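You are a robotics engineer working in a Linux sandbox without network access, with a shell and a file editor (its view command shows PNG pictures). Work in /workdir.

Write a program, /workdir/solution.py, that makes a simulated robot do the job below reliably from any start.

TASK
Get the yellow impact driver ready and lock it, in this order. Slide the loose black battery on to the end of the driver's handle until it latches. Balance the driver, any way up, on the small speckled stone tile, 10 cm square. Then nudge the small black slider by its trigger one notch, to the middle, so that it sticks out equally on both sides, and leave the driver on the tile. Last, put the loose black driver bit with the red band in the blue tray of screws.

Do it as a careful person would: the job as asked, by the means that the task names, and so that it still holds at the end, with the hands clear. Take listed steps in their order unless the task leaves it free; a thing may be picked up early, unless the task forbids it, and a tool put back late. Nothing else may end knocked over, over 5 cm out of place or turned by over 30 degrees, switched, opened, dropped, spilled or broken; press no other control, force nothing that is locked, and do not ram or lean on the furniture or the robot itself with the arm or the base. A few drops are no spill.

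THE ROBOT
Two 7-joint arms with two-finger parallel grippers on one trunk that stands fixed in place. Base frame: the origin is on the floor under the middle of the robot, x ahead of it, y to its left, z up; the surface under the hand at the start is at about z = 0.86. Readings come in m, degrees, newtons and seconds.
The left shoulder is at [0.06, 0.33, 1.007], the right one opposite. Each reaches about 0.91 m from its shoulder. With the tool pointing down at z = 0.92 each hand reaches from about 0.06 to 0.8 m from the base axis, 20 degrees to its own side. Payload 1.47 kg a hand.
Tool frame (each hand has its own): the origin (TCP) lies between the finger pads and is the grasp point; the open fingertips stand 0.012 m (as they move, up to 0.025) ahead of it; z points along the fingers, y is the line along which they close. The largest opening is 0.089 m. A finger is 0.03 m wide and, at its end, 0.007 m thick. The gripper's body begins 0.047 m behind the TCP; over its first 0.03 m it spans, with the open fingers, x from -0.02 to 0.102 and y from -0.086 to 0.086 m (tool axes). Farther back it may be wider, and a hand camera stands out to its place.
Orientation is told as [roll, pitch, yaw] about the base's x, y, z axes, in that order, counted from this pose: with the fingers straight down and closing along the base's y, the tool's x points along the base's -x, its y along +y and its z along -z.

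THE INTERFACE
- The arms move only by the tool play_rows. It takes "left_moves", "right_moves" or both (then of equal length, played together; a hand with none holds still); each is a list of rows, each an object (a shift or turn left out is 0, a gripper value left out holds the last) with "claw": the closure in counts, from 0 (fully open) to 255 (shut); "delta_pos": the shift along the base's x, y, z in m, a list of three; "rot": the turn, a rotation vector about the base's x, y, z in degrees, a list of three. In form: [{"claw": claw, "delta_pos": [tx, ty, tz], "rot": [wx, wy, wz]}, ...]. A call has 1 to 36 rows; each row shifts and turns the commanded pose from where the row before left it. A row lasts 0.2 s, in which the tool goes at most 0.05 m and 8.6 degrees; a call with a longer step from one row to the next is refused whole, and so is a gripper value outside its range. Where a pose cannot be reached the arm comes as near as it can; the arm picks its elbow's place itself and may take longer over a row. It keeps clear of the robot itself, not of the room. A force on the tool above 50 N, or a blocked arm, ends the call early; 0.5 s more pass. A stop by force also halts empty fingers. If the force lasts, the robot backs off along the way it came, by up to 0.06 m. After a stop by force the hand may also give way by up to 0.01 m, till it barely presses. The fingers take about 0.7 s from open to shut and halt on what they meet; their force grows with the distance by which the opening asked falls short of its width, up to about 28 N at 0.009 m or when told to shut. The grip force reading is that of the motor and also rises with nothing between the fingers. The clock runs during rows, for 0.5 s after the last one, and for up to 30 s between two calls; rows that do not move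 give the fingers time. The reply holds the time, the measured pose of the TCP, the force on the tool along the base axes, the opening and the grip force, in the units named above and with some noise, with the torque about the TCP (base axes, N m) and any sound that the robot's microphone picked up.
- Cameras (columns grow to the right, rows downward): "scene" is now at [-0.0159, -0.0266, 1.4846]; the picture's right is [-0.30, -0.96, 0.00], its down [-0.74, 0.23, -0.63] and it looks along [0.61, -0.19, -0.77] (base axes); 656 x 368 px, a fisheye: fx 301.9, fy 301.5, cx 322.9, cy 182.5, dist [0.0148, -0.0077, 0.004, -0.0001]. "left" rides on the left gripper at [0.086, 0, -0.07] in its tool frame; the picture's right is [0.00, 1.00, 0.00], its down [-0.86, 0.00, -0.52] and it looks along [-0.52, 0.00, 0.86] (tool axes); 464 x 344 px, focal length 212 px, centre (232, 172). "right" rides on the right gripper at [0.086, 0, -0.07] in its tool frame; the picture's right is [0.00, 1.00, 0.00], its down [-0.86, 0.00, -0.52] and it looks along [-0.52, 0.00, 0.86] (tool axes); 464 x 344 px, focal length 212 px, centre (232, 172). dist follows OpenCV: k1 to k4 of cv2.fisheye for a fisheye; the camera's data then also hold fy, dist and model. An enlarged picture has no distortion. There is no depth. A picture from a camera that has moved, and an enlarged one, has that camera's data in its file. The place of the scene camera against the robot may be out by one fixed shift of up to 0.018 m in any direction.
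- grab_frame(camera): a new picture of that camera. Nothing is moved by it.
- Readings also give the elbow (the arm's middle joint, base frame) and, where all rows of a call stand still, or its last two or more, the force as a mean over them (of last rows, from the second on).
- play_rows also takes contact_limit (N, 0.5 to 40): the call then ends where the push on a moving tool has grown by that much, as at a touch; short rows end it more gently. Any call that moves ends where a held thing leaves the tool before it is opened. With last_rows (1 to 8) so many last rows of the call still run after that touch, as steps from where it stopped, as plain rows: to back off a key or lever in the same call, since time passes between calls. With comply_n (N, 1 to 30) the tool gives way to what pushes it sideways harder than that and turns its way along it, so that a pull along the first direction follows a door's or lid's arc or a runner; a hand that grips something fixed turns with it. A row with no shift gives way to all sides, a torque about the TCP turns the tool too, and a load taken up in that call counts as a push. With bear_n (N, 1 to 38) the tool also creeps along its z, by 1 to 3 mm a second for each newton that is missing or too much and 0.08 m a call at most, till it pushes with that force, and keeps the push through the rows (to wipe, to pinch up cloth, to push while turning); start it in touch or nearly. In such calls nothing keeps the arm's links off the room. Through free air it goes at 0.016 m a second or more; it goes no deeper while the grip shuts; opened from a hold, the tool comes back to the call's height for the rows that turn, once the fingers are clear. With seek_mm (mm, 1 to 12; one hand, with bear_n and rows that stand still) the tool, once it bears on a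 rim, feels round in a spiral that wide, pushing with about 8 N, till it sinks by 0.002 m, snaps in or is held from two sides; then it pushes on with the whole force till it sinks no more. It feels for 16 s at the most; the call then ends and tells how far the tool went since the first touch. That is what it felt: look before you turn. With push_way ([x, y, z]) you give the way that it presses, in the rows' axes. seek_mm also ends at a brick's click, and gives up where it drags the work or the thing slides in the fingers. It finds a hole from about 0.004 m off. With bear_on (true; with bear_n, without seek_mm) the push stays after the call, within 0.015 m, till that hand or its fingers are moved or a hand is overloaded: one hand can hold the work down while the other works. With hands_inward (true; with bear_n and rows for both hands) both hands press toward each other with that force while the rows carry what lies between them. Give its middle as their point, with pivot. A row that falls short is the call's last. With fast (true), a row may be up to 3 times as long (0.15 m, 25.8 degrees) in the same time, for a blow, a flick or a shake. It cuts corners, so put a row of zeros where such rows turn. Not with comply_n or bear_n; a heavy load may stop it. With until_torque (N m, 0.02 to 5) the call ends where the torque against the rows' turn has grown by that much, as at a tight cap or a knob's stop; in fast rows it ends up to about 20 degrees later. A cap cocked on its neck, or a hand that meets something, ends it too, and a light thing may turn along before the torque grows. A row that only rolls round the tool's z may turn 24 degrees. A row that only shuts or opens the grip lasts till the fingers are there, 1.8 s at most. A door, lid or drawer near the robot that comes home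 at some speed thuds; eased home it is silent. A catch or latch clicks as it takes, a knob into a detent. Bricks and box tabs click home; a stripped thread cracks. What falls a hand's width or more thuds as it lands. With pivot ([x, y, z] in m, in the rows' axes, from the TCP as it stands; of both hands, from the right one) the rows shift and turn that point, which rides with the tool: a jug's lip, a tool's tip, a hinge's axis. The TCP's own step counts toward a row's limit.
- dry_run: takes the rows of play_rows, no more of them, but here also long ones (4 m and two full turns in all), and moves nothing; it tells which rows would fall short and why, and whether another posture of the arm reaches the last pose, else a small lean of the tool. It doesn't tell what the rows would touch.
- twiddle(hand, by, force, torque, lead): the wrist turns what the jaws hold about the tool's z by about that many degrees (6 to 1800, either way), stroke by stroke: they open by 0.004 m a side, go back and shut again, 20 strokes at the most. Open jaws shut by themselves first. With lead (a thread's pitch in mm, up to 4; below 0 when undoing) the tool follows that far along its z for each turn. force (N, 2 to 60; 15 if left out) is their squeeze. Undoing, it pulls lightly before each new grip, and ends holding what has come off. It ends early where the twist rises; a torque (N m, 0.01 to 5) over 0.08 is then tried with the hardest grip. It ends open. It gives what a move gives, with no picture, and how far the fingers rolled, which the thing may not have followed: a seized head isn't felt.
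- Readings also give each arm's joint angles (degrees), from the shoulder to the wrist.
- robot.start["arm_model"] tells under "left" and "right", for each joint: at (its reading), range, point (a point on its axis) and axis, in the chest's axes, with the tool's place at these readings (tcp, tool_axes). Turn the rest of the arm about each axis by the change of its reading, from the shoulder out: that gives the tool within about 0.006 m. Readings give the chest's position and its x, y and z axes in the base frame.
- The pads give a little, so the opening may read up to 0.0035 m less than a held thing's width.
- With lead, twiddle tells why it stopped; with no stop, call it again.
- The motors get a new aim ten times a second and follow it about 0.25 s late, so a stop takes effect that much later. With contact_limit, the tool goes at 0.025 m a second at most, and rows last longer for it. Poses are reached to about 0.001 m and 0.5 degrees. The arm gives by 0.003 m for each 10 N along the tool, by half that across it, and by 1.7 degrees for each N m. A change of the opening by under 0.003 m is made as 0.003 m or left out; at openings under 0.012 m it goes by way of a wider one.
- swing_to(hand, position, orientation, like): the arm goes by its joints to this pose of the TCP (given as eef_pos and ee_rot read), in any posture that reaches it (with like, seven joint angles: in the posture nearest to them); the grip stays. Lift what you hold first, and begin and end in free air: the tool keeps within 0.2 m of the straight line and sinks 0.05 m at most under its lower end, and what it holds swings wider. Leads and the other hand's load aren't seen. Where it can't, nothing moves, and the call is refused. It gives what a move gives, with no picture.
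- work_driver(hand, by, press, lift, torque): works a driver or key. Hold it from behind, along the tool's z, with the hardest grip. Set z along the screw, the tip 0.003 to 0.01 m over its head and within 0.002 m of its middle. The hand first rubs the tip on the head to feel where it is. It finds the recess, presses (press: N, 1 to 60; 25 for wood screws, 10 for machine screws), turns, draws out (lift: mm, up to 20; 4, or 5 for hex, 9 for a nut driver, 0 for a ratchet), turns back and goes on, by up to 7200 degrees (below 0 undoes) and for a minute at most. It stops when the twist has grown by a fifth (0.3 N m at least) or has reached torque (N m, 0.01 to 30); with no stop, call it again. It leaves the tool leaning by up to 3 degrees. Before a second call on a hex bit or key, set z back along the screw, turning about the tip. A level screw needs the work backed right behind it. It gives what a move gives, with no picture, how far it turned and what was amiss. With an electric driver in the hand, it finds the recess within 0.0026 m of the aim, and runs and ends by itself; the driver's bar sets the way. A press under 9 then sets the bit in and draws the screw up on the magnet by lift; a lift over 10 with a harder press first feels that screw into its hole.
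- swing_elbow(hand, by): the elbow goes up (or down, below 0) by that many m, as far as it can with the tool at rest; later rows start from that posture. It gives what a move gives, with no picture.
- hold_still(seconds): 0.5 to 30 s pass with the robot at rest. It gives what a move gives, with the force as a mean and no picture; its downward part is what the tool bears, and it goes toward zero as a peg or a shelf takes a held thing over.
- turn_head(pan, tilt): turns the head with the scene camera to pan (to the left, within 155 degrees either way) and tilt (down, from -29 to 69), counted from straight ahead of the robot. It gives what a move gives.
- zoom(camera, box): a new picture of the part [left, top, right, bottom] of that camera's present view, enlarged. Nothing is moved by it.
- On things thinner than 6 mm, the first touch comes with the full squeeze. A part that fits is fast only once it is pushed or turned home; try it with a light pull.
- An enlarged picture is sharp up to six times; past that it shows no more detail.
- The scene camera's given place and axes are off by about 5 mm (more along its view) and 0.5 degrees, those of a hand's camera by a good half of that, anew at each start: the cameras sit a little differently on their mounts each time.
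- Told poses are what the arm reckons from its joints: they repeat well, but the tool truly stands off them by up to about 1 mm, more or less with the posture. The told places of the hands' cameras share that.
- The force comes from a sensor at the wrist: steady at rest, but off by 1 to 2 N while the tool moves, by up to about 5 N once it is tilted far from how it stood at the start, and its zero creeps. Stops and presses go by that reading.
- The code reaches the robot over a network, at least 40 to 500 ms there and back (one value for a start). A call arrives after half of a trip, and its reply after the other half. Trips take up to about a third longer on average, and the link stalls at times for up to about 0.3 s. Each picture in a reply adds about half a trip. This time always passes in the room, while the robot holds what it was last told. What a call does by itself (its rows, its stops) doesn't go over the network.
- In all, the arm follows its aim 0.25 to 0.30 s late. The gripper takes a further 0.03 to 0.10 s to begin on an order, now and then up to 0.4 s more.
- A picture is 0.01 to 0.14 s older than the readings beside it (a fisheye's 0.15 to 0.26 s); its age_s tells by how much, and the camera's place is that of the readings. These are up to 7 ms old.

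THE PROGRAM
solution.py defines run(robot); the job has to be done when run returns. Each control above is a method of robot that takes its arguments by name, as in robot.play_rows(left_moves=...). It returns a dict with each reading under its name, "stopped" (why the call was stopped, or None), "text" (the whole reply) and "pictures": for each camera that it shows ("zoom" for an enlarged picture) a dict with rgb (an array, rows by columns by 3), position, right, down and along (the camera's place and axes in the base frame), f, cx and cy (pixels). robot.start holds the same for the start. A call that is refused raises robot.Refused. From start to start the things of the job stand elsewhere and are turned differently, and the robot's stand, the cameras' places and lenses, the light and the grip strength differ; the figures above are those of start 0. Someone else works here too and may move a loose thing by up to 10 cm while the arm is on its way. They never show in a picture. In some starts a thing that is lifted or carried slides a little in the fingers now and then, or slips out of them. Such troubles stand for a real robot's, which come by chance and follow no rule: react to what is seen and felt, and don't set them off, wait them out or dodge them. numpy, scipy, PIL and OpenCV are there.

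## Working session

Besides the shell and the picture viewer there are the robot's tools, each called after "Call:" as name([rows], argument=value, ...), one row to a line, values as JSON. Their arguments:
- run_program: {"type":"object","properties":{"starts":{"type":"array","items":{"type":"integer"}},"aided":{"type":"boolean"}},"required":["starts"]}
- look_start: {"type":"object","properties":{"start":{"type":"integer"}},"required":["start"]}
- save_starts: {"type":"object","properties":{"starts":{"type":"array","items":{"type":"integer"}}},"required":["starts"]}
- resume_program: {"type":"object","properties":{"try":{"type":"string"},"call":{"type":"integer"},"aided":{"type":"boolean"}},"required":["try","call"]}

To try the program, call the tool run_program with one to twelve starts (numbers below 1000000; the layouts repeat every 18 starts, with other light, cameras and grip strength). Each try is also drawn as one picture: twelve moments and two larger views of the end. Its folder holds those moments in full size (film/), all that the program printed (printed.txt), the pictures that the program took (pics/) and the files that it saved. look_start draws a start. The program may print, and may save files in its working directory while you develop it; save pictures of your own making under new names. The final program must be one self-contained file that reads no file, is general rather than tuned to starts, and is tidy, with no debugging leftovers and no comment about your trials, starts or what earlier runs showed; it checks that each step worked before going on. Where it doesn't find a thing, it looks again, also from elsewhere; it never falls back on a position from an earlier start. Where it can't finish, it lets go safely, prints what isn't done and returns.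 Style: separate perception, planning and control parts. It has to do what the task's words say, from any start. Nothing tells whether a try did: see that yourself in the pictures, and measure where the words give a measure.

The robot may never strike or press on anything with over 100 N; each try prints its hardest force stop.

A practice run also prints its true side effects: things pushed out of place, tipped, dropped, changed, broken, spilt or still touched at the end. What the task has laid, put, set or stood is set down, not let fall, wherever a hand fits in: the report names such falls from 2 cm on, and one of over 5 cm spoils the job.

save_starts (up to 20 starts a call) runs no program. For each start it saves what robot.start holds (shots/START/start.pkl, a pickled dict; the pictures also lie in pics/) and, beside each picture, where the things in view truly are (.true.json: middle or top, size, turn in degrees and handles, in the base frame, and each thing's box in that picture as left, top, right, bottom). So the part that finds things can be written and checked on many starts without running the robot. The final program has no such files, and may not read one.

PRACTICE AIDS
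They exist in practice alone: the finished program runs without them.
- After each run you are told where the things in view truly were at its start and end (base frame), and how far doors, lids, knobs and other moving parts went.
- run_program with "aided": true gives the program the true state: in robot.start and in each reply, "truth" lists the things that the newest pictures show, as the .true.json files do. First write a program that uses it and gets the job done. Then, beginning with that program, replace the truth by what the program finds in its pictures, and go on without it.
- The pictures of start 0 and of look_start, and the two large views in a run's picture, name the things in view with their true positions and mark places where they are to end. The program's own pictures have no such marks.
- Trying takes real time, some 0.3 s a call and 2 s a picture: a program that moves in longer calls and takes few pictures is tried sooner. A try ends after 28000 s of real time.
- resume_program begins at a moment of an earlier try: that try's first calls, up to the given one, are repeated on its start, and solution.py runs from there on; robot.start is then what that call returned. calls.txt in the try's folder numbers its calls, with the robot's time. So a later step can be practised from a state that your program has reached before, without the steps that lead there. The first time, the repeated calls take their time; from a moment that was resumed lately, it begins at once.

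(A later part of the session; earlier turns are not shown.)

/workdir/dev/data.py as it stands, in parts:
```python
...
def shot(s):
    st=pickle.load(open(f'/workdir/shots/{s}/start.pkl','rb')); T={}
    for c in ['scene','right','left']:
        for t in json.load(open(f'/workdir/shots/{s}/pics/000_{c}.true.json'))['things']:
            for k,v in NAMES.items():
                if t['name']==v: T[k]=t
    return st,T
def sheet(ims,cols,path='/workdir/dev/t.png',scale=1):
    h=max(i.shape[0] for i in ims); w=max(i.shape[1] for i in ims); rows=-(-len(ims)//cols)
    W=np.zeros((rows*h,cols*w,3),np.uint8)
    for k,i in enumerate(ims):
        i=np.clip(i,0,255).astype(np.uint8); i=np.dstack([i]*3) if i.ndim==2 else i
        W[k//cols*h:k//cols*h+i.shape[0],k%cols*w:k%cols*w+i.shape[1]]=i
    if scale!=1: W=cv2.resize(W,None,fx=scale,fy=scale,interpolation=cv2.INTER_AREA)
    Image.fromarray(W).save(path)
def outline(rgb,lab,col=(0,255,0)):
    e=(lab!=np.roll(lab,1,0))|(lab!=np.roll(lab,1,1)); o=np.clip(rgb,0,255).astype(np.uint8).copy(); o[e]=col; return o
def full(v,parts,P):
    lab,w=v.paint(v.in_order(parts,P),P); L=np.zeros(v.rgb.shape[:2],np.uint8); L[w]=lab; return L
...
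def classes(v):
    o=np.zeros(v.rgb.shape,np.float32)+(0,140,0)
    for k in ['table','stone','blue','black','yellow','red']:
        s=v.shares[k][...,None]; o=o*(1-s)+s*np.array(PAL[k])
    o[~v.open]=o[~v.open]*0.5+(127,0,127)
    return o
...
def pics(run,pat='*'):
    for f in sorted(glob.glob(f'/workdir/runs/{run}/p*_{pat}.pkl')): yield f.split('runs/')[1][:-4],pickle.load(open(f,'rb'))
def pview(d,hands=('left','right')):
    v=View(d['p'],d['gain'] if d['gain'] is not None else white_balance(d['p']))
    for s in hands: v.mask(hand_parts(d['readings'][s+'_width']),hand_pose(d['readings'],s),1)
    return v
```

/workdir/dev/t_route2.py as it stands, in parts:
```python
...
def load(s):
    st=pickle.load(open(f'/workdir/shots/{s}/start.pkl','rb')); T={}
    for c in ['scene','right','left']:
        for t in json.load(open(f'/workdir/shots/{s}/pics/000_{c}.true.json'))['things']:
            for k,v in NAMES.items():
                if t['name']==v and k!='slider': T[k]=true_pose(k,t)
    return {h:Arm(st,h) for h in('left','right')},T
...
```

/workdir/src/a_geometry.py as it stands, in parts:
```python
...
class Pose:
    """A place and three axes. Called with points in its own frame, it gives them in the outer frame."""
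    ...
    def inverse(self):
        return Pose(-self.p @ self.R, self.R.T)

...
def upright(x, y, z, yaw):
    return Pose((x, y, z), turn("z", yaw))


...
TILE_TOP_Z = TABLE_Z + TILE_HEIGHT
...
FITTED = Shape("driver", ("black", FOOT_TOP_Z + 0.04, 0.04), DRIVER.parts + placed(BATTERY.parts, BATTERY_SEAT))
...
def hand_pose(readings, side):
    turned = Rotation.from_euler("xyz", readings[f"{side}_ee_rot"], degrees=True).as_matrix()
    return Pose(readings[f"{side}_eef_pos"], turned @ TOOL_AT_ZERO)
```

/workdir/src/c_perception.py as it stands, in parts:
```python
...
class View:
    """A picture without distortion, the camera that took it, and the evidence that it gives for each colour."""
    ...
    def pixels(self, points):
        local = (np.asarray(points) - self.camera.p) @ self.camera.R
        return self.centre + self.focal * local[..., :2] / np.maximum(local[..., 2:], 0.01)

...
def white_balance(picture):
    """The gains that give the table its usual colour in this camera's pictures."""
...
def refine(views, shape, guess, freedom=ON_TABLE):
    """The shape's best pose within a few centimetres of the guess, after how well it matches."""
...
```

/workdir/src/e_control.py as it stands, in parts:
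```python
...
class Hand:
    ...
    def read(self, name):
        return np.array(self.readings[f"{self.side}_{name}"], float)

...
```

```bash
cd /workdir; cat src/d_planning.py; cat dev/build.sh
```

```text
# ======================================================================================================================
# Planning
# ======================================================================================================================

# Hand poses in the frames of the things.
BATTERY_GRIP = tool_pose((0, 0, 0.030), 0, 20)
TOP_GRIP = BATTERY_SEAT * BATTERY_GRIP
WATCH_GRIP = TOP_GRIP.moved((0.022, 0, 0))
HANDLE_GRIP = Pose((-0.0115, 0, 0.116), turn("y", -7)) * tool_pose((0, 0, 0), 90, 70)
HANDLE_APPROACH = HANDLE_GRIP.backed(0.09).raised(0.02)
FOOT_VIEW = TOP_GRIP.moved((-0.025, 0, 0.03))
SLIDE_RUN_UP = 0.035
HOVER = 0.075
CARRY_LIFT = 0.042
BIT_OPENING, NUDGE_OPENING = 0.024, 0.012
HOME = {"left": tool_pose((0.33, 0.21, 1.22), 190, 0), "right": tool_pose((0.33, -0.25, 1.22), 170, 0)}
HOME_POSTURE = {"left": (42, -28, -11, 100, -5, 107, -139), "right": (68, -36, -27, 100, -17, 112, -131)}
ASIDE = {"left": tool_pose((0.27, 0.48, 1.22), 200, 0), "right": tool_pose((0.27, -0.48, 1.22), 160, 0)}
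LOOKOUTS = ((0, HOME),
            (20, {"left": tool_pose((0.3, 0.06, 1.2), 205, 0), "right": tool_pose((0.42, -0.3, 1.22), 200, 10)}),
            (-20, {"left": tool_pose((0.42, 0.3, 1.22), 160, 10), "right": tool_pose((0.3, -0.1, 1.2), 155, 0)}))
LONGEST_SPAN = 0.64
ELBOW_ROOM = 0.02


class Arm:
    """The kinematics of one arm."""

    def __init__(self, start, side):
        model = start["arm_model"][side]
        chest = Pose(start["chest position"], np.array(start["chest axes"]).T)
        self.readings = np.array(model["at"], float)
        self.limits = np.array(model["range"], float) + (4, -4)
        self.points = chest(model["point"])
        self.axes = np.array(model["axis"], float) @ chest.R.T
        self.axes /= np.linalg.norm(self.axes, axis=1, keepdims=True)
        self.tool = chest * Pose(model["tcp"], np.array(model["tool_axes"]).T)
        self.roll_sense = np.sign(self.axes[6] @ self.tool.R[:, 2])

    def forward(self, joints):
        """The tool's pose, and a point and the direction of each joint's axis."""
        turns = Rotation.from_rotvec(self.axes * (joints - self.readings)[:, None], degrees=True).as_matrix()
        link, points, axes = Pose(), [], []
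        for point, axis, R in zip(self.points, self.axes, turns):
            points.append(link(point))
            axes.append(link.R @ axis)
            link = link * Pose(point - R @ point, R)
        return link * self.tool, np.array(points), np.array(axes)

    def span(self, joints):
        """The distance from the shoulder to the wrist."""
        points = self.forward(joints)[1]
        return np.linalg.norm(points[4] - points[0])

    def solve(self, goal, joints, any_roll=False):
        """Joint angles near the given ones that reach the goal, or None. With any_roll the last may go round."""
        joints = np.array(joints, float)
        longest = max(LONGEST_SPAN, self.span(joints))
        for _ in range(40):
            tool, points, axes = self.forward(joints)
            error = np.r_[goal.p - tool.p, 0.3 * np.radians(rotation_vector(goal.R @ tool.R.T))]
            if np.linalg.norm(error) < 0.001:
                in_range = self.limits[6, 0] <= joints[6] <= self.limits[6, 1]
                return joints if in_range and np.linalg.norm(points[4] - points[0]) <= longest else None
            jacobian = np.vstack([np.cross(axes, tool.p - points).T, 0.3 * axes.T])
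            step = np.degrees(jacobian.T @ np.linalg.solve(jacobian @ jacobian.T + 2e-4 * np.eye(6), error))
            joints += step * min(1.0, 25 / np.abs(step).max())
            joints[:6] = np.clip(joints[:6], *self.limits[:6].T)
            if any_roll:
                joints[6] = wrap(joints[6])
        return None

    def follow(self, poses, joints):
        """The joint angles along a row of poses, or None where one is out of reach."""
        postures = []
        for pose in poses:
            joints = self.solve(pose, joints)
            if joints is None:
                return None
            postures.append(joints)
        return postures

    def posture(self, goal):
        """Joint angles with the elbow up that reach the goal, or None."""
        seed = self.readings.copy()
        seed[0] += wrap(bearing(goal.p - self.points[0]) - bearing(self.tool.p - self.points[0])) * self.axes[0, 2]
        spin = rotation_vector(self.forward(seed)[0].R.T @ goal.R)[2]
        seed[6] = wrap(seed[6] + spin * self.roll_sense)
        return self.solve(goal, seed, any_roll=True)

    def balls(self, joints):
        """Balls (x, y, z, radius) that cover the forearm and the wrist."""
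        tool, points, _ = self.forward(joints)
        line = np.vstack([np.linspace(points[3], points[4], 7), np.linspace(points[4], tool((0, 0, -0.247)), 3)])
        return np.column_stack([line, [0.065] * 6 + [0.05] * 4])


class Room:
    """What a hand has to keep clear of: things, each part taken as a box, and the balls of the other hand."""

    def __init__(self, things, other_hand=None):
        self.other_hand = other_hand
        self.things = [(pose.inverse(), np.array([piece.corners.min(0) for piece in shape.parts]),
                        np.array([piece.corners.max(0) for piece in shape.parts])) for shape, pose in things]

    def clearance(self, balls):
        least = 1.0
        if self.other_hand is not None:
            gaps = np.linalg.norm(balls[:, None, :3] - self.other_hand[:, :3], axis=2)
            least = (gaps - balls[:, 3:] - self.other_hand[:, 3]).min()
        for into_thing, low, high in self.things:
            points = into_thing(balls[:, :3])[:, None]
            outside = np.maximum(np.maximum(low - points, points - high), 0)
            least = min(least, (np.linalg.norm(outside, axis=2) - balls[:, 3:]).min())
        return least

    def leeway(self, arm, balls, poses):
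        """The least clearance of hand and arm at these poses; below zero where one is out of reach."""
        least = min(self.clearance(carried(balls, pose)) for pose in poses)
        first = arm.posture(poses[0]) if least > 0 else None
        postures = None if first is None else arm.follow(poses, first)
        if postures is None:
            return -1.0
        return min(least, *(self.clearance(arm.balls(joints)) - ELBOW_ROOM for joints in postures))


class Path:
    """Straight legs through points, along which the hand swivels about the vertical and changes its lean."""

    def __init__(self, start, goal, vias=(), long_way=False):
        self.start = start
        self.swivel = wrap(bearing(goal.R[:, 1]) - bearing(start.R[:, 1]))
        if long_way:
            self.swivel -= np.copysign(360.0, self.swivel)
        self.tilt = rotation_vector(turn("z", -self.swivel) @ goal.R @ start.R.T)
        self.points = np.array([start.p, *vias, goal.p])
        legs = np.diff(self.points, axis=0)
        self.lengths = np.linalg.norm(legs, axis=1)
        # The hand turns on the legs that go across, and keeps its bearing on those that go up or down.
        across = np.linalg.norm(legs[:, :2], axis=1) + 1e-6
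        self.shares = np.r_[0, np.cumsum(across) / across.sum()]

    def poses(self, step, twist, ease=False):
        """Poses along the path, at most so far apart; with ease each leg starts and ends slowly."""
        poses, angle = [], np.hypot(self.swivel, np.linalg.norm(self.tilt))
        for leg, length in enumerate(self.lengths):
            first, last = self.shares[leg:leg + 2]
            count = int(np.ceil((1.5 if ease else 1) * max(length / step, angle * (last - first) / twist, 0.01)))
            for s in np.arange(1, count + 1) / count:
                s = s * s * (3 - 2 * s) if ease else s
                share = first + s * (last - first)
                tilt = Rotation.from_rotvec(share * self.tilt, degrees=True).as_matrix()
                poses.append(Pose(self.points[leg] + s * (self.points[leg + 1] - self.points[leg]),
                                  turn("z", share * self.swivel) @ tilt @ self.start.R))
        return poses


def detours(start, goal):
    """Lists of points to go by, the shortest and lowest first: up to some height, across, and down."""
    options = [(0.0, [])]
    low, high = sorted((start[2], goal[2]))
    corners = [[]] + [[xy] for xy in product(np.arange(0.2, 0.63, 0.07), np.arange(-0.35, 0.43, 0.07))]
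    for z, corner in product([high] + [z for z in (0.98, 1.06, 1.15, 1.22) if z > low + 0.01], corners):
        points = [np.r_[start[:2], max(z, start[2])], *(np.r_[xy, z] for xy in corner),
                  np.r_[goal[:2], max(z, goal[2])]]
        length = np.linalg.norm(np.diff([start, *points, goal], axis=0), axis=1).sum()
        vias = [point for point in points if min(np.linalg.norm(point - end) for end in (start, goal)) > 0.002]
        options.append((length + 0.05 * len(corner) + 0.5 * max(z - high, 0), vias))
    return [vias for _, vias in sorted(options, key=lambda option: option[0])]


def routes(arm, joints, start, goal, balls, room):
    """Paths to the goal that keep clear of the room, the best first; at last a few whose reach is in doubt."""
    tightest = min(room.clearance(carried(balls, pose)) for pose in (start, goal))
    doubtful = []
    for margin, long_way in product((0.03, 0.012), (False, True)):
        margin = min(margin, tightest - 0.003)
        paths = (Path(start, goal, vias, long_way) for vias in detours(start.p, goal.p))
        clear = (path for path in paths
                 if room.clearance(np.vstack([carried(balls, pose) for pose in path.poses(0.02, 10)])) >= margin)
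        for rank, path in enumerate(islice(clear, 25)):
            postures = arm.follow(path.poses(0.02, 10), joints)
            if postures is None:
                doubtful += [path] * (rank < 3)
            elif room.clearance(np.vstack([arm.balls(posture) for posture in postures])) > min(margin, 0.01):
                yield path
    yield from doubtful


def fitting_leeway(arms, driver, battery, others):
    """The least clearance that the hands have for fitting the battery to a driver that stands here."""
    if abs(wrap(driver.yaw - 180)) > 30 or not (0.34 < driver.p[0] < 0.5 and -0.18 < driver.p[1] < 0.02):
        return -1.0
    hand, grip = hand_balls(FULL_OPENING), battery * BATTERY_GRIP
    holding = carried(hand_balls(HANDLE_DEPTH), driver * HANDLE_GRIP)
    to_handle = [driver * HANDLE_APPROACH, driver * HANDLE_GRIP.backed(0.04), driver * HANDLE_GRIP]
    to_battery = [grip.raised(height) for height in (HOVER, 0.04, 0.02, 0)]
    to_foot = [driver * FOOT_VIEW, driver * TOP_GRIP.moved((-0.015, 0, 0))]
    return min(Room([(BATTERY, battery), *others]).leeway(arms["right"], hand, to_handle),
               Room([(DRIVER, driver)], holding).leeway(arms["left"], hand, to_battery),
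               Room([]).leeway(arms["left"], hand, to_foot))


def fitting_site(arms, battery, others, is_bare):
    """A free place on the table where the driver can stand for fitting, or None."""
    corners = np.vstack([piece.corners for piece in DRIVER.parts])
    body = np.column_stack([corners, np.zeros(len(corners))])
    ground = np.array([(x, y, 0) for x in np.arange(-0.07, 0.125, 0.01) for y in np.arange(-0.035, 0.04, 0.01)]
                      + [(x, y, 0) for x in np.arange(-0.03, 0.02, 0.01) for y in np.arange(0.04, 0.13, 0.01)])
    room, rated = Room([(BATTERY, battery), *others]), []
    for x, y, yaw in product(np.arange(0.37, 0.48, 0.02), np.arange(-0.16, 0.01, 0.02), (180, 165, 195)):
        site = upright(x, y, TABLE_Z, yaw)
        rating = (min(room.clearance(carried(body, site)), 0.03) + 0.2 * is_bare(site(ground)).mean()
                  - 0.05 * np.hypot(x - 0.43, y + 0.09) - 0.0002 * abs(yaw - 180))
        rated.append((rating, site))
    best = None
    for rating, site in sorted(rated, key=lambda item: -item[0])[:40]:
        leeway = min(fitting_leeway(arms, site, battery, others), room.clearance(carried(body, site)))
        if leeway > 0.006 and (best is None or rating + min(leeway, 0.02) > best[0]):
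            best = (rating + min(leeway, 0.02), site)


def foot_grip(arms, driver, site, room):
    """A hand and its grip on the driver's foot, in the driver's frame, to carry it to the site."""
    hand = hand_balls(FULL_OPENING)
    for lean, side, heading in product((0, -15, 15, -30, 30), ("right", "left"), (180, 0)):
        grip = tool_pose((-0.002, 0, 0.172), heading, lean)
        ends = [[(place * grip).raised(height) for height in (HOVER, 0)] for place in (driver, site)]
        if all(room.leeway(arms[side], hand, poses) > 0.01 for poses in ends):
            rolls = [arms[side].posture(poses[0])[6] for poses in ends]
            if abs(rolls[0] - rolls[1]) < 200:
                return side, grip
    raise Setback("no hand can move the driver")


def slider_touch(side, stand_off):
    """A hand's pose, in the driver's frame, with one fingertip's upper edge that far from the slider's middle."""
    pose = tool_pose(SLIDER_MIDDLE + (0, side * stand_off, -0.0005), 90 * side, 50)
    return pose * Pose((FINGER_HALF_WIDTH, -NUDGE_OPENING / 2 - 0.0035, -finger_reach(NUDGE_OPENING)))


def bit_grips():
    """Grips on the bit, in its frame, with the fingertips' lowest corner on the table, and what each costs."""
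    grips = []
    for lean, roll, along, heading in product((0, 15, -15, 30, -30), (0, 9, -9), (0, 0.018, -0.018), (0, 180)):
        corner = Pose((-np.sign(lean) * 0.008, 0, -finger_reach(0)))
        grip = Pose((along, 0, 0), turn("x", roll)) * tool_pose((0, 0, 0), heading, lean) * corner
        grips.append((0.0003 * abs(lean) + 0.0015 * abs(roll) + 0.4 * abs(along),
                      grip.raised(0.007 * abs(np.sin(np.radians(lean))))))
    return sorted(grips, key=lambda item: item[0])


def lies_in_tray(bit, tray):
    return bool((np.abs((tray.inverse() * bit)([(-0.04, 0, 0), (0.04, 0, 0)])[:, :2]) < (0.092, 0.067)).all())


def bit_places(is_free):
    """Places for the bit in the tray's frame with their ratings, those that are clear of the screws first."""
    ground = np.array([(x, y, 0) for x in np.arange(-0.042, 0.043, 0.006) for y in np.arange(-0.016, 0.017, 0.004)])
    places = []
    for x, y in product(np.arange(-0.03, 0.031, 0.015), np.arange(-0.036, 0.037, 0.006)):
        place = Pose((x, y, TRAY_FLOOR_Z))
        places.append((is_free(place(ground)).mean() - 0.5 * abs(x) - 1.0 * abs(y), place))
    return sorted(places, key=lambda item: -item[0])


def bit_place(arm, grip, tray, places, room):
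    """The first of the places that this grip can serve, with its rating; None if there is none."""
    hand = hand_balls(0.016)
    for rating, place in places[:25]:
        for pose in (tray * place, tray * place * upright(0, 0, 0, 180)):
            if room.leeway(arm, hand, [(pose * grip).raised(height) for height in (HOVER, 0.03, 0.012)]) > 0.006:
                return rating, pose
    return None


def bit_plan(arms, bit, tray, places, room):
    """The best way to move the bit, as (rating, hand, grip, place), or None."""
    hand, best = hand_balls(BIT_OPENING), None
    for (cost, grip), side in product(bit_grips(), ("left", "right")):
        bonus = 0.03 - cost - 0.05 * max(0.0, bit.p[1] if side == "right" else -bit.p[1])
        if best is not None and best[0] >= 0.02 + bonus + 0.02 * places[0][0]:
            continue
        leeway = room.leeway(arms[side], hand, [(bit * grip).raised(height) for height in (HOVER, 0.04, 0)])
        found = bit_place(arms[side], grip, tray, places, room) if leeway > 0.003 else None
        if found is not None:
            rating = 2 * min(leeway, 0.01) + bonus + 0.02 * found[0]
            if best is None or rating > best[0]:
                best = (rating, side, grip, found[1])
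    return best


def stand_on_tile(arms, tile, side, tray, bit):
    """The driver's pose on the tile that turns that side to the right hand and leaves most room for the bit."""
    places = bit_places(lambda points: np.ones(len(points)))
    around, best = Room([(TRAY, tray)]), None
    for yaw in (-30, -15, -45, 0, -60, 15):
        driver = upright(*tile.p[:2], TILE_TOP_Z, yaw + 180 * (side > 0))
        driver = driver.moved(driver.R @ (0.003, 0, 0))
        pushing = [driver * slider_touch(side, 0.07).raised(0.03), driver * slider_touch(side, 0.02)]
        holding = [(driver * WATCH_GRIP).raised(0.05), driver * WATCH_GRIP, driver * TOP_GRIP]
        leeway = min(around.leeway(arms["right"], hand_balls(NUDGE_OPENING), pushing),
                     around.leeway(arms["left"], hand_balls(FULL_OPENING), holding))
        if leeway < 0:
            continue
        plan = bit and bit_plan(arms, bit, tray, places, Room([(FITTED, driver), (TILE, tile), (TRAY, tray)]))
        rating = min(leeway, 0.02) + (plan[0] if plan else 0) - 0.0001 * abs(yaw + 30)
        if best is None or rating > best[0]:
            best = (rating, driver)
        if rating > 0.08:
            break
    if best is None:
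        raise Setback("the tile is out of reach")
    return best[1]


#!/bin/bash
cd /workdir/src
case $1 in
 aided) cat a_geometry.py c_stub.py d_planning.py e_control.py f_job.py z_dev.py;;
 dev) cat a_geometry.py c_perception.py d_planning.py e_control.py f_job.py z_dev.py;;
 final) cat a_geometry.py c_perception.py d_planning.py e_control.py f_job.py;;
esac > /workdir/solution.py
cd /workdir; python -c "import ast;ast.parse(open('solution.py').read())"; wc -l solution.py
```

```bash
cd /workdir; cat > dev/t_35.py <<'EOF'
exec(open('/workdir/dev/data.py').read())
ims=[]
for n,d in pics('026_start35','look_left'):
    if n[-13:-10] in('013','017','018'):
        v=pview(d,('left',))
        g=upright(0.3605,0.093,TILE_TOP_Z,-30)
        m,P=refine([v],FITTED,g)
        print(n,m,P.p,P.yaw)
        ims+=[outline(v.rgb,full(v,FITTED.parts,P)),classes(v)]
sheet(ims,2)
EOF
python dev/t_35.py
```

```text
026_start35/p013_look_left 0.27566123 [0.35289308 0.10021316 0.88      ] -29.38223824997227
026_start35/p017_look_left 0.4745689 [0.35394218 0.09987446 0.88      ] -29.892897608145365
026_start35/p018_look_left 0.34388286 [0.35787972 0.09770186 0.88      ] -29.783911545853332
```

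View /workdir/dev/t.png

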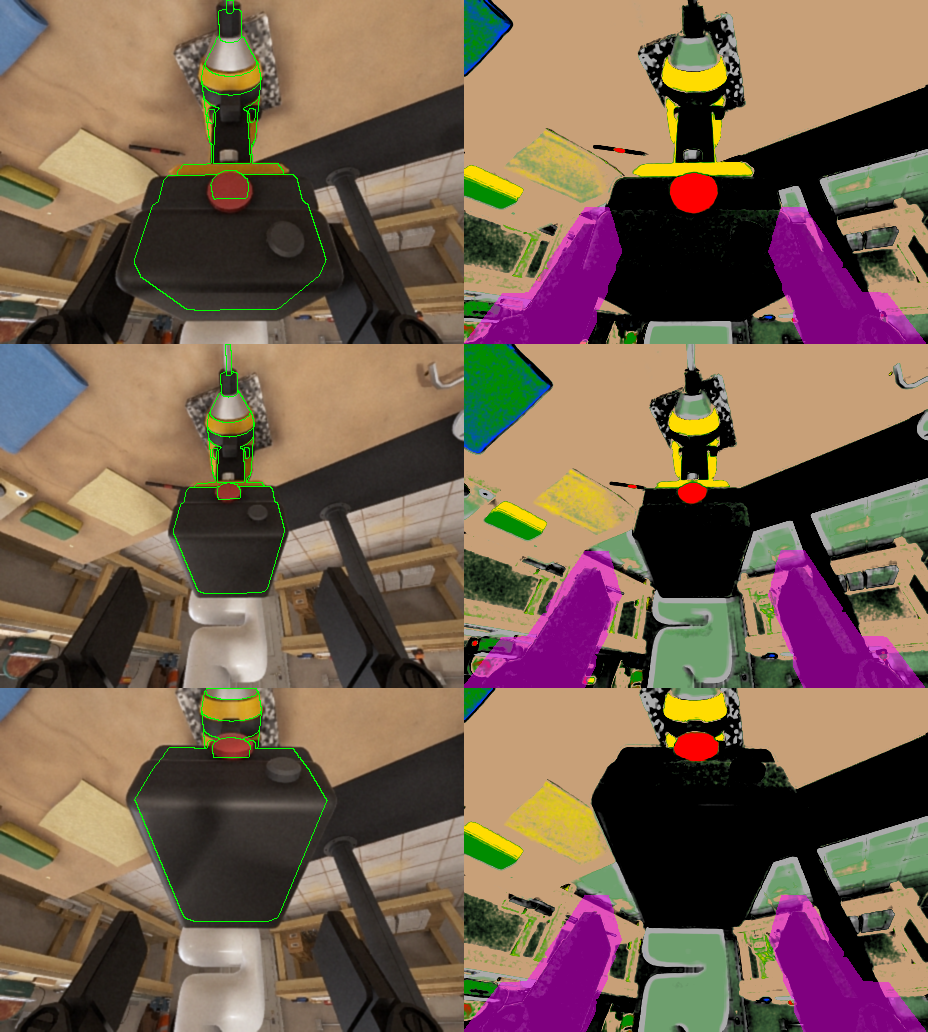

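```bash
cd /workdir; grep -n "" runs/026_start35/log.txt | sed -n '/balance_driver/,/!!/p' | head -40; cat runs/026_start35/printed.txt | tail -20; grep -h "look left driver ->" runs/02[256]*/log.txt | awk '{print $NF}' | tr '\n' ' '
```

```text
90:== balance_driver
91:== lift left 0.0420 14.0000
92: 157.5 l p p[0.4207,-0.1015,1.1082] F[-0.4,0.1,-14.3] M[-0.02,0.0,-0.01] w0.0740  
93:  see#10 look_in_hand left driver -> [0.4155,-0.1008,0.9104]/178.7 tilt[0.7,-0.2] [0.7]
94: 166.5 l p p[0.3589,0.0968,1.1004] F[-0.4,-0.2,-14.6] M[0.02,-0.09,-0.02] w0.0740  
95:  see#11 look left tile  -> [0.3579,0.0947,0.86]/-100.2 [0.88]
96:  see#12 look_in_hand left driver -> [0.36,0.0966,0.907]/-30.2 tilt[-1.1,0.1] [0.48]
97: 168.1 l p p[0.3575,0.098,1.0867] F[-0.2,-0.4,-13.9] M[0.0,-0.05,-0.01] w0.0740  
98:== set_down left
99: 169.4 l p p[0.3572,0.0982,1.0868] F[-0.1,-0.3,-12.8] M[-0.01,-0.03,0.0] w0.0740  stopped in row 3 (left hand): TOUCH; the comm
100: 171.6 l p p[0.3583,0.0971,1.0865] F[0.1,-0.5,-2.9] M[0.17,0.13,-0.02] w0.0740  
101: 175.3 l p p[0.3582,0.0973,1.087] F[-0.1,0.2,-0.5] M[-0.01,0.02,0.01] w0.0804  
102: 176.4 l p p[0.3582,0.0973,1.0868] F[-0.1,0.0,-0.4] M[0.0,0.01,0.01] w0.0884  
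103: 177.3 l p p[0.3801,0.0843,1.0826] F[0.3,0.3,-0.1] M[-0.03,0.03,0.03] w0.0884  
104: 178.3 l p p[0.3795,0.0848,1.0855] F[-0.1,0.4,-0.1] M[-0.05,0.0,0.02] w0.0884  
105:  see#13 look left driver -> None [0.28]
106:!! the driver does not stand on the tile
107:run g balance_driver
108:== let_go
109: 182.4 l p p[0.3975,0.075,1.1512] F[0.2,0.4,0.2] M[-0.05,0.02,0.02] w0.0884  
110:== survey
111: 186.8 l p p[0.3304,0.2094,1.22] F[-0.1,0.3,-0.1] M[-0.05,0.0,0.01] w0.0884  
112: 195.6 r p p[0.3288,-0.2518,1.2188] F[0.1,-0.3,0.2] M[0.03,0.02,0.0] w0.0887  
113:  see#16 find driver -> [0.3613,0.0937,0.88]/-30.9 [0.25]
114:  see#16 find tray -> [0.5766,0.0507,0.86]/89.6 [0.65]
115:  see#16 find bit -> [0.3168,0.2697,0.86]/47.6 [-1.0]
116:== balance_driver
117: 200.9 l p p[0.3306,0.2094,1.22] F[0.0,0.3,0.0] M[-0.05,0.01,0.0] w0.0884  
118:== approach left driver
119: 205.5 l p p[0.4063,0.0676,1.1415] F[0.0,-0.1,-0.5] M[0.02,0.02,-0.01] w0.0884  
120:  see#17 look left driver   -> [0.3539,0.0999,0.88]/-29.4 [0.48]
121: 207.0 l p p[0.3536,0.0998,1.1307] F[-0.1,-0.2,0.1] M[0.03,-0.02,0.0] w0.0884  
122:  see#18 look left driver   -> [0.3583,0.0983,0.88]/-30.3 [0.35]
123: 208.2 l p p[0.3587,0.0983,1.1311] F[0.3,0.0,-0.1] M[0.0,0.05,0.01] w0.0884  
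124:== take left driver 0.0740
125: 210.7 l p p[0.3575,0.0982,1.0857] F[0.2,0.1,-0.1] M[-0.01,0.04,0.02] w0.0884  
126: 213.7 l p p[0.3578,0.0983,1.086] F[-0.6,-0.1,0.5] M[0.02,0.2,0.04] w0.0740  
127:== lift left 0.0220 14.0000
128: 215.5 l p p[0.3588,0.0978,1.1078] F[0.8,-0.5,-13.7] M[-0.03,-0.04,0.0] w0.0740  
129:  see#19 look_in_hand left driver -> [0.3614,0.0957,0.9153]/-30.6 tilt[-1.1,-0.1] [0.48]
   slide_battery (0, 17) None
The battery is latched.
Setback: the driver does not stand on the tile.
Setback: the driver does not stand on the tile.
Setback: the driver does not stand on the tile.
Setback: the driver does not stand on the tile.
Setback: the driver does not stand on the tile.
Setback: the driver does not stand on the tile.
gave up
[0.5] [0.57] [0.51] [0.55] [0.58] [0.38] [0.5] [0.44] [0.48] [0.6] [0.53] [0.42] [0.48] [0.33] [0.58] [0.28] [0.26] [0.25] [0.28] [0.25] [0.27] 
```

View /workdir/runs/026_start35/film.png

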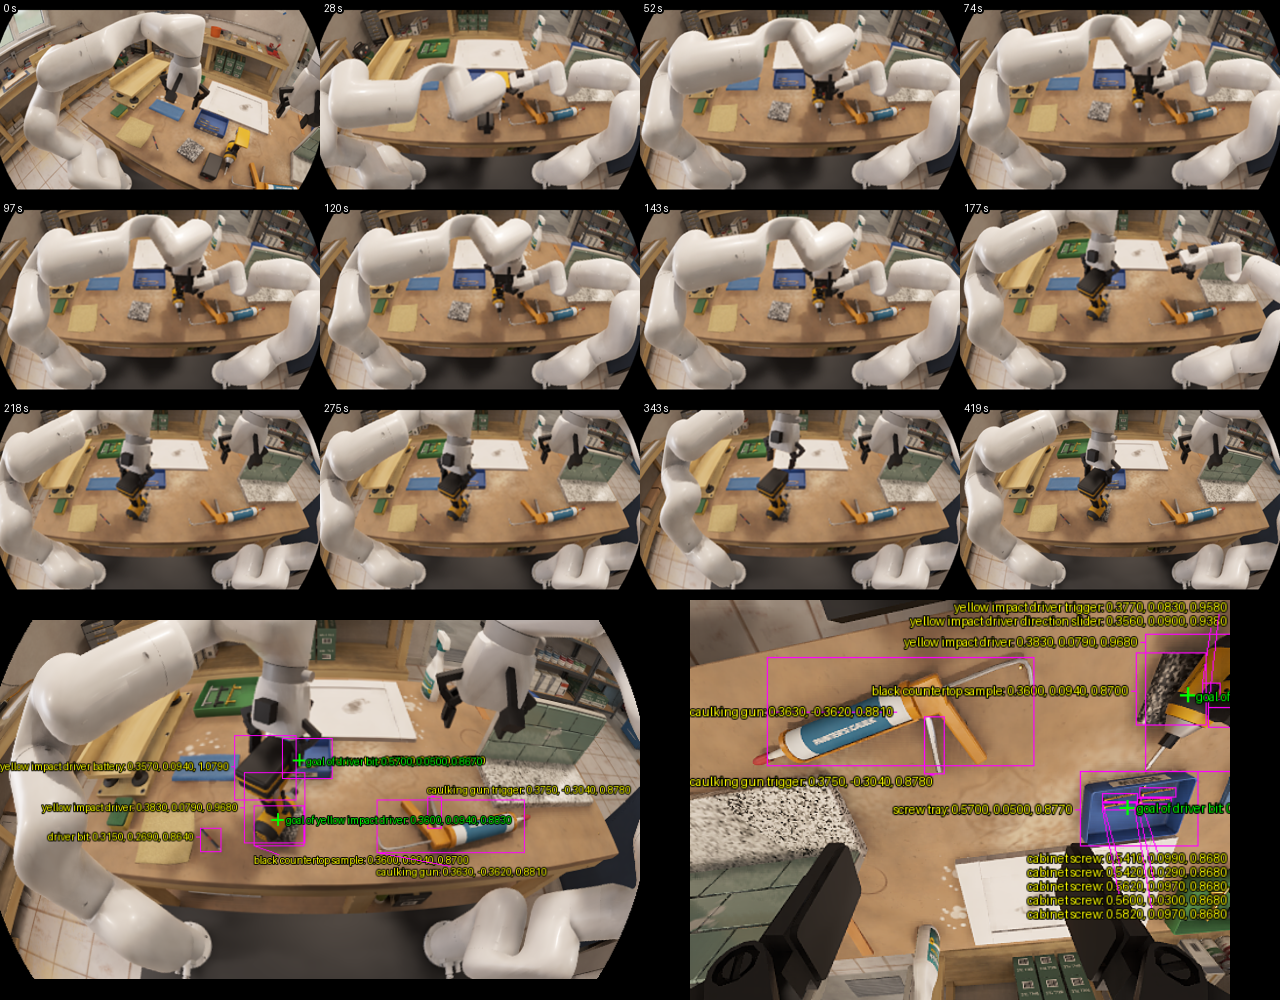

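```bash
cd /workdir; ls shots | tr '\n' ' '; cat > dev/t_f.py <<'EOF'
exec(open('/workdir/dev/data.py').read())
ims=[]
for run in ['026_start35','026_start27','026_start30','025_start46']:
  for n,d in pics(run,'look_around_left'):
    v=pview(d,())
    H=hand_pose(d['readings'],'left'); M=H.inverse()*v.camera
    print(n,M.p.round(4),M.R[:,2].round(3),v.focal,v.centre,d['readings']['left_width'])
    im=cv2.resize(np.clip(255*(v.rgb/255)**0.5,0,255)[180:],None,fx=2,fy=2,interpolation=cv2.INTER_CUBIC)
    for s in(-1,1):
        for x in(-0.015,0.015):
            for y in(0.0445,0.0515):
                u=v.pixels(H((x,s*y,0.012))); cv2.circle(im,(int(2*u[0]+.5),int(2*(u[1]-180)+.5)),2,(255,0,0),-1)
    ims.append(im); break
sheet(ims,1)
EOF
python dev/t_f.py
```

```text
0 1 10 11 12 13 14 15 16 17 2 3 4 5 6 7 8 9 026_start35/p002_look_around_left [ 0.0866 -0.0006 -0.0699] [-0.516 -0.001  0.857] 212.2 [231.5 171.5] 0.0887
026_start27/p002_look_around_left [ 0.0855 -0.0005 -0.0702] [-0.515  0.     0.857] 212.2 [231.5 171.5] 0.0887
026_start30/p002_look_around_left [ 0.0855 -0.0003 -0.0703] [-0.518 -0.003  0.856] 212.2 [231.5 171.5] 0.0887
025_start46/p002_look_around_left [ 0.0859 -0.0007 -0.0708] [-0.516  0.002  0.856] 212.2 [231.5 171.5] 0.0887
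```

View /workdir/dev/t.png

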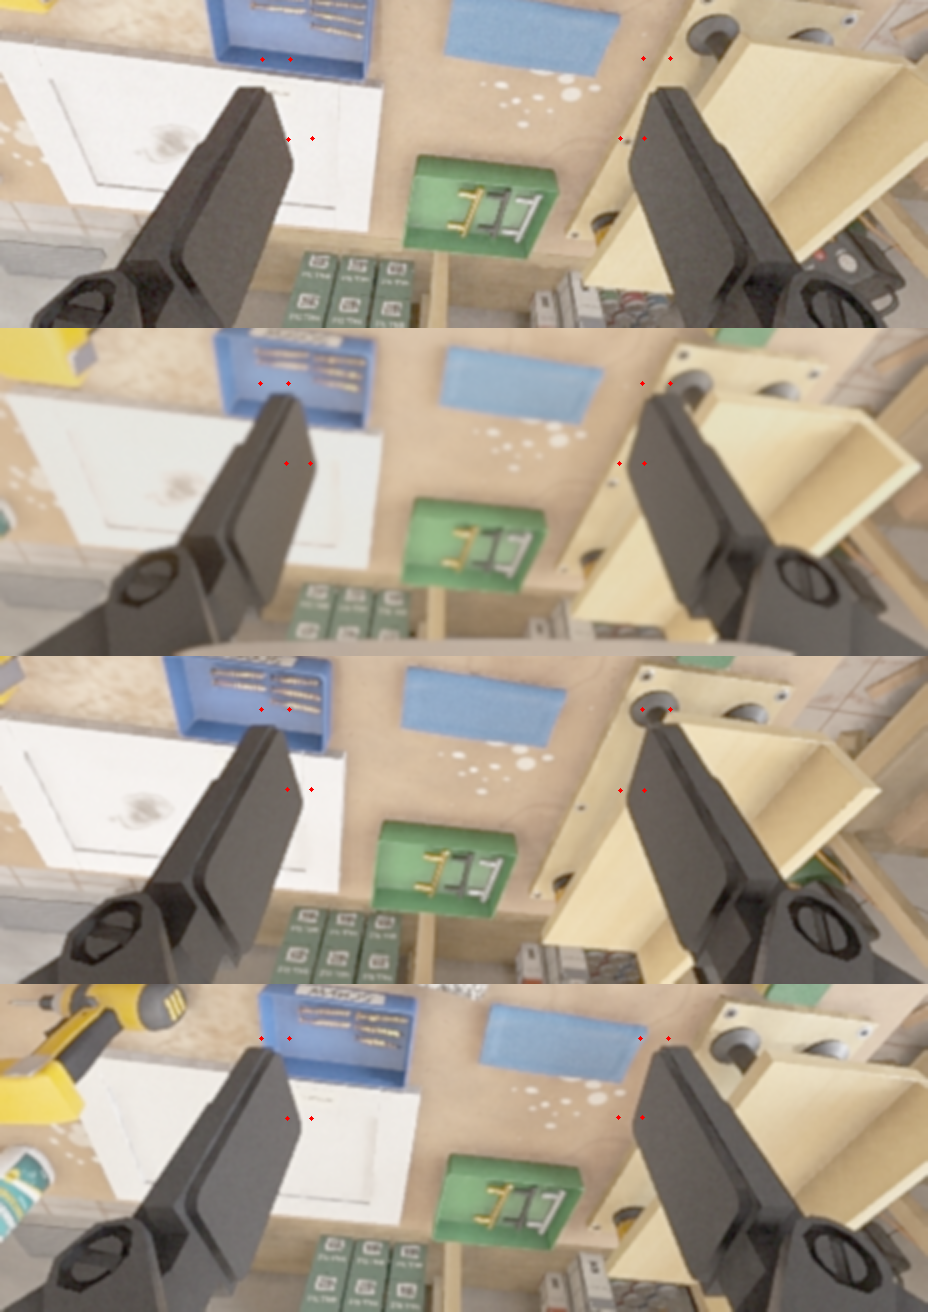

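```bash
cd /workdir; ls runs | tr '\n' ' '; cat > dev/t_f2.py <<'EOF'
exec(open('/workdir/dev/data.py').read())
D=[]
for s in range(18):
    st,T=shot(s)
    for c in('left','right'):
        p=st['pictures'][c]; D.append((f'shot{s}',c,p,white_balance(p),hand_pose(st,c),st[c+'_width']))
seen=set()
for f in sorted(glob.glob('/workdir/runs/*/p00[23]_look_around_*.pkl')):
    d=pickle.load(open(f,'rb')); c=d['camera']; s=f.split('/')[3].split('start')[1]
    if (s,c) in seen or c=='scene': continue
    seen.add((s,c)); D.append(('run'+s,c,d['p'],white_balance(d['p']),hand_pose(d['readings'],c),d['readings'][c+'_width']))
pickle.dump([(a,b,p,g,H.p,H.R,w) for a,b,p,g,H,w in D],open('/workdir/dev/fing.pkl','wb')); print(len(D))
ims=[np.clip(p['rgb']*g,0,255)[190:] for a,b,p,g,H,w in D[:36:1]]
sheet(ims,4,scale=0.7)
EOF
python dev/t_f2.py
```

```text
002_start0 003_start0 004_start0 005_start0 006_start0 007_start0 008_start0 009_start0 010_start0 011_start0 012_start0 013_start0 014_start5 015_start5 016_start5 017_start13 017_start5 017_start6 017_start7 018_start10 018_start5 019_start0 019_start11 019_start16 019_start2 019_start4 019_start8 020_start3 021_start13 021_start16 021_start4 022_start18 022_start19 022_start21 022_start24 023_start20 023_start22 023_start23 023_start28 023_start29 023_start32 024_start2 025_start25 025_start26 025_start40 025_start46 025_start47 025_start50 026_start27 026_start30 026_start31 026_start33 026_start34 026_start35 88
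```

View /workdir/dev/t.png

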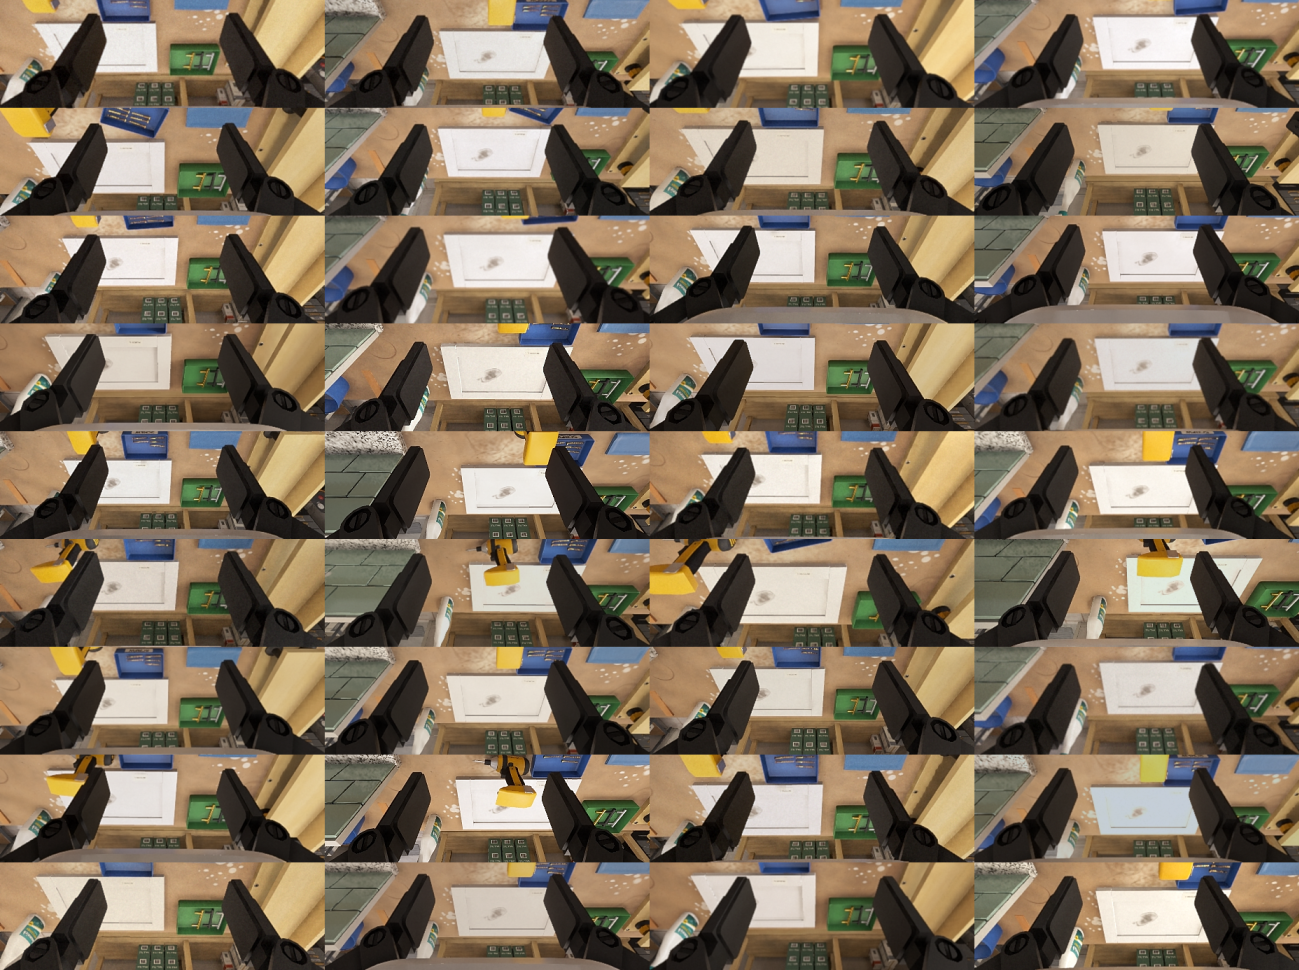

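```bash
cd /workdir; cat > dev/t_f3.py <<'EOF'
exec(open('/workdir/dev/data.py').read())
D=[(a,b,View(p,g),Pose(hp,hR),w) for a,b,p,g,hp,hR,w in pickle.load(open('/workdir/dev/fing.pkl','rb'))]
def outline3(q):
    # x, outward, z
    return np.array([(0.015,q[0],-0.02),(q[2],q[1],q[6]),(q[2],0,q[6]),(-q[3],0,q[6]),(-q[4],0,q[5]),(-q[7],0,-0.025)])
def contrast(v,H,w,q,shift,bright):
    O=outline3(q); tot=0
    for side in(-1,1):
        c=v.pixels(H((O+(0,w/2,0))*(1,side,1)-shift))
        for a,b in zip(c,c[1:]):
            n=side*np.array([b[1]-a[1],a[0]-b[0]]); L=np.linalg.norm(n); n=-n/L
            pts=np.linspace(a,b,12)[1:-1]
            s=cv2.remap(bright,np.array([pts+1.5*n,pts-1.5*n],np.float32),None,cv2.INTER_LINEAR)
            tot+=(s[0]-s[1]).mean()*min(L,30)**0.5
    return tot
B=[cv2.GaussianBlur(d[2].rgb.max(-1),(0,0),1.0) for d in D]
def fit(k,q,x0=None):
    a,c,v,H,w=D[k]; f=lambda s:-contrast(v,H,w,q,s,B[k])
    if x0 is None: x0=min((np.array(s)*1e-3 for s in product(range(-8,9,2),repeat=3)),key=f)
    r=minimize(f,x0,method='Nelder-Mead',options=dict(initial_simplex=x0+1e-3*np.vstack([np.zeros(3),np.eye(3)]),xatol=3e-5,fatol=np.inf)); return r.x,-r.fun
q=np.array([0.008,0.0065,0.011,0.011,0.015,0.002,0.012,0.015])
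E=[None]*len(D)
for it in range(4):
    R=[fit(k,q,E[k] if it!=2 else None) for k in range(len(D))]; E=np.array([r[0] for r in R]); print(it,E.mean(0)*1e3,E.std(0)*1e3,np.mean([r[1] for r in R]))
    if it==3: break
    E=E-E.mean(0)
    r=minimize(lambda q:-sum(contrast(D[k][2],D[k][3],D[k][4],q,E[k],B[k]) for k in range(0,len(D),2 if it<2 else 1)),q,method='Nelder-Mead',options=dict(initial_simplex=q+1e-3*np.vstack([np.zeros(8),np.eye(8)]),xatol=5e-5,fatol=np.inf,maxfev=600)); q=r.x; print((q*1e3).round(1))
pickle.dump((q,{(d[0],d[1]):e for d,e in zip(D,E)}),open('/workdir/dev/fing_fit.pkl','wb'))
for d,r in zip(D,R):
    if d[1]=='left': print(d[0],(r[0]*1e3).round(1),round(r[1]),end=' | ')
ims=[]
for k in list(range(0,88,8))+[1,19,21,23,41]:
    a,c,v,H,w=D[k]; im=cv2.resize(np.clip(255*(v.rgb/255)**0.5,0,255)[190:].astype(np.uint8),None,fx=1.5,fy=1.5)
    for side in(-1,1):
        c=(v.pixels(H((outline3(q)+(0,w/2,0))*(1,side,1)-E[k]))-(0,190)+.5)*1.5-.5
        cv2.polylines(im,[np.round(c*16).astype(np.int32)],False,(255,0,0),1,cv2.LINE_AA,4)
    ims.append(im)
sheet(ims[::2],2)
EOF
time python dev/t_f3.py
```

```text
0 [-2.31710958 -0.10417129  1.54506109] [2.29508822 1.59160709 2.77994297] 3601.806722801188
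[ 8.9  7.5 15.2 13.6 13.6 -7.3  9.6 13.7]
1 [-0.01609702 -0.07198143 -0.07277336] [2.40149089 1.59567543 2.75322814] 4900.8878085744955
[ 9.   7.5 15.2 13.5 13.7 -7.3  9.7 13.6]
2 [-0.00898293 -0.07433213  0.00469473] [2.40473362 1.59613482 2.75168049] 4902.386947195878
[ 9.   7.5 15.3 13.5 13.6 -7.5  9.7 13.8]
3 [ 0.00203999 -0.07233313 -0.02389982] [2.40624813 1.59724829 2.75054324] 4904.645371087455
shot0 [-1.5 -1.3  0.7] 4911 | shot1 [-3.8  2.4  4. ] 4495 | shot2 [ 2.7 -0.1 -1.6] 4928 | shot3 [-1.3  0.3 -1.6] 4690 | shot4 [ 1.3 -0.4  2.8] 4920 | shot5 [ 0.4 -1.6 -4.8] 5228 | shot6 [-3.6 -0.2 -1. ] 4048 | shot7 [0.  1.2 2.6] 4834 | shot8 [ 2.6 -0.1 -3.2] 4922 | shot9 [ 3.1  1.2 -0.8] 4582 | shot10 [-3.9  1.9  0.7] 4024 | shot11 [-0.5 -0.2  0.8] 4974 | shot12 [ 0.8  0.7 -1.7] 4740 | shot13 [-1.5 -2.5  1. ] 4615 | shot14 [ 3.7 -0.8 -4.5] 4341 | shot15 [ 3.1  2.4 -1.9] 4741 | shot16 [-1.  -0.8  3.1] 4913 | shot17 [-3.9 -2.5  3.8] 4233 | run13 [-1.7 -2.4  1.3] 5168 | run16 [-1.2 -0.8  3.2] 4910 | run4 [ 1.3 -0.4  3.3] 5480 | run18 [-4.  -3.4  0.9] 5313 | run19 [ 1.4 -1.4 -4.7] 4867 | run21 [ 5.6  1.1 -3.5] 5461 | run24 [-2.1 -1.4  1.6] 5499 | run20 [ 0.1 -0.2 -2.8] 4762 | run22 [ 0.8 -1.9 -0.2] 5326 | run23 [2.6 0.9 2. ] 5512 | run28 [ 3.5  2.5 -2.1] 5001 | run29 [-0.   0.1 -3. ] 4810 | run32 [ 0.7 -2.7  0.1] 5382 | run2 [ 2.7 -0.  -1.4] 5108 | run25 [ 1.8  0.5 -3.2] 5558 | run26 [-1.7 -0.4 -3.5] 5352 | run40 [ 2.9  0.6 -3.5] 5170 | run46 [-2.9 -0.3  4.4] 4718 | run47 [-0.3 -0.6  0.3] 5266 | run50 [-2.5 -1.  -0.2] 5059 | run27 [ 3.4 -1.6 -2.2] 4171 | run30 [0.5 0.3 2.8] 5062 | run31 [-0.7  2.9  1.1] 4739 | run33 [-1.7  0.2  2.7] 5131 | run34 [ 0.3  1.  -0.1] 5326 | run35 [0.2 1.7 7.3] 5556 | 
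real	1m5.077s
user	1m2.922s
sys	0m1.225s
```

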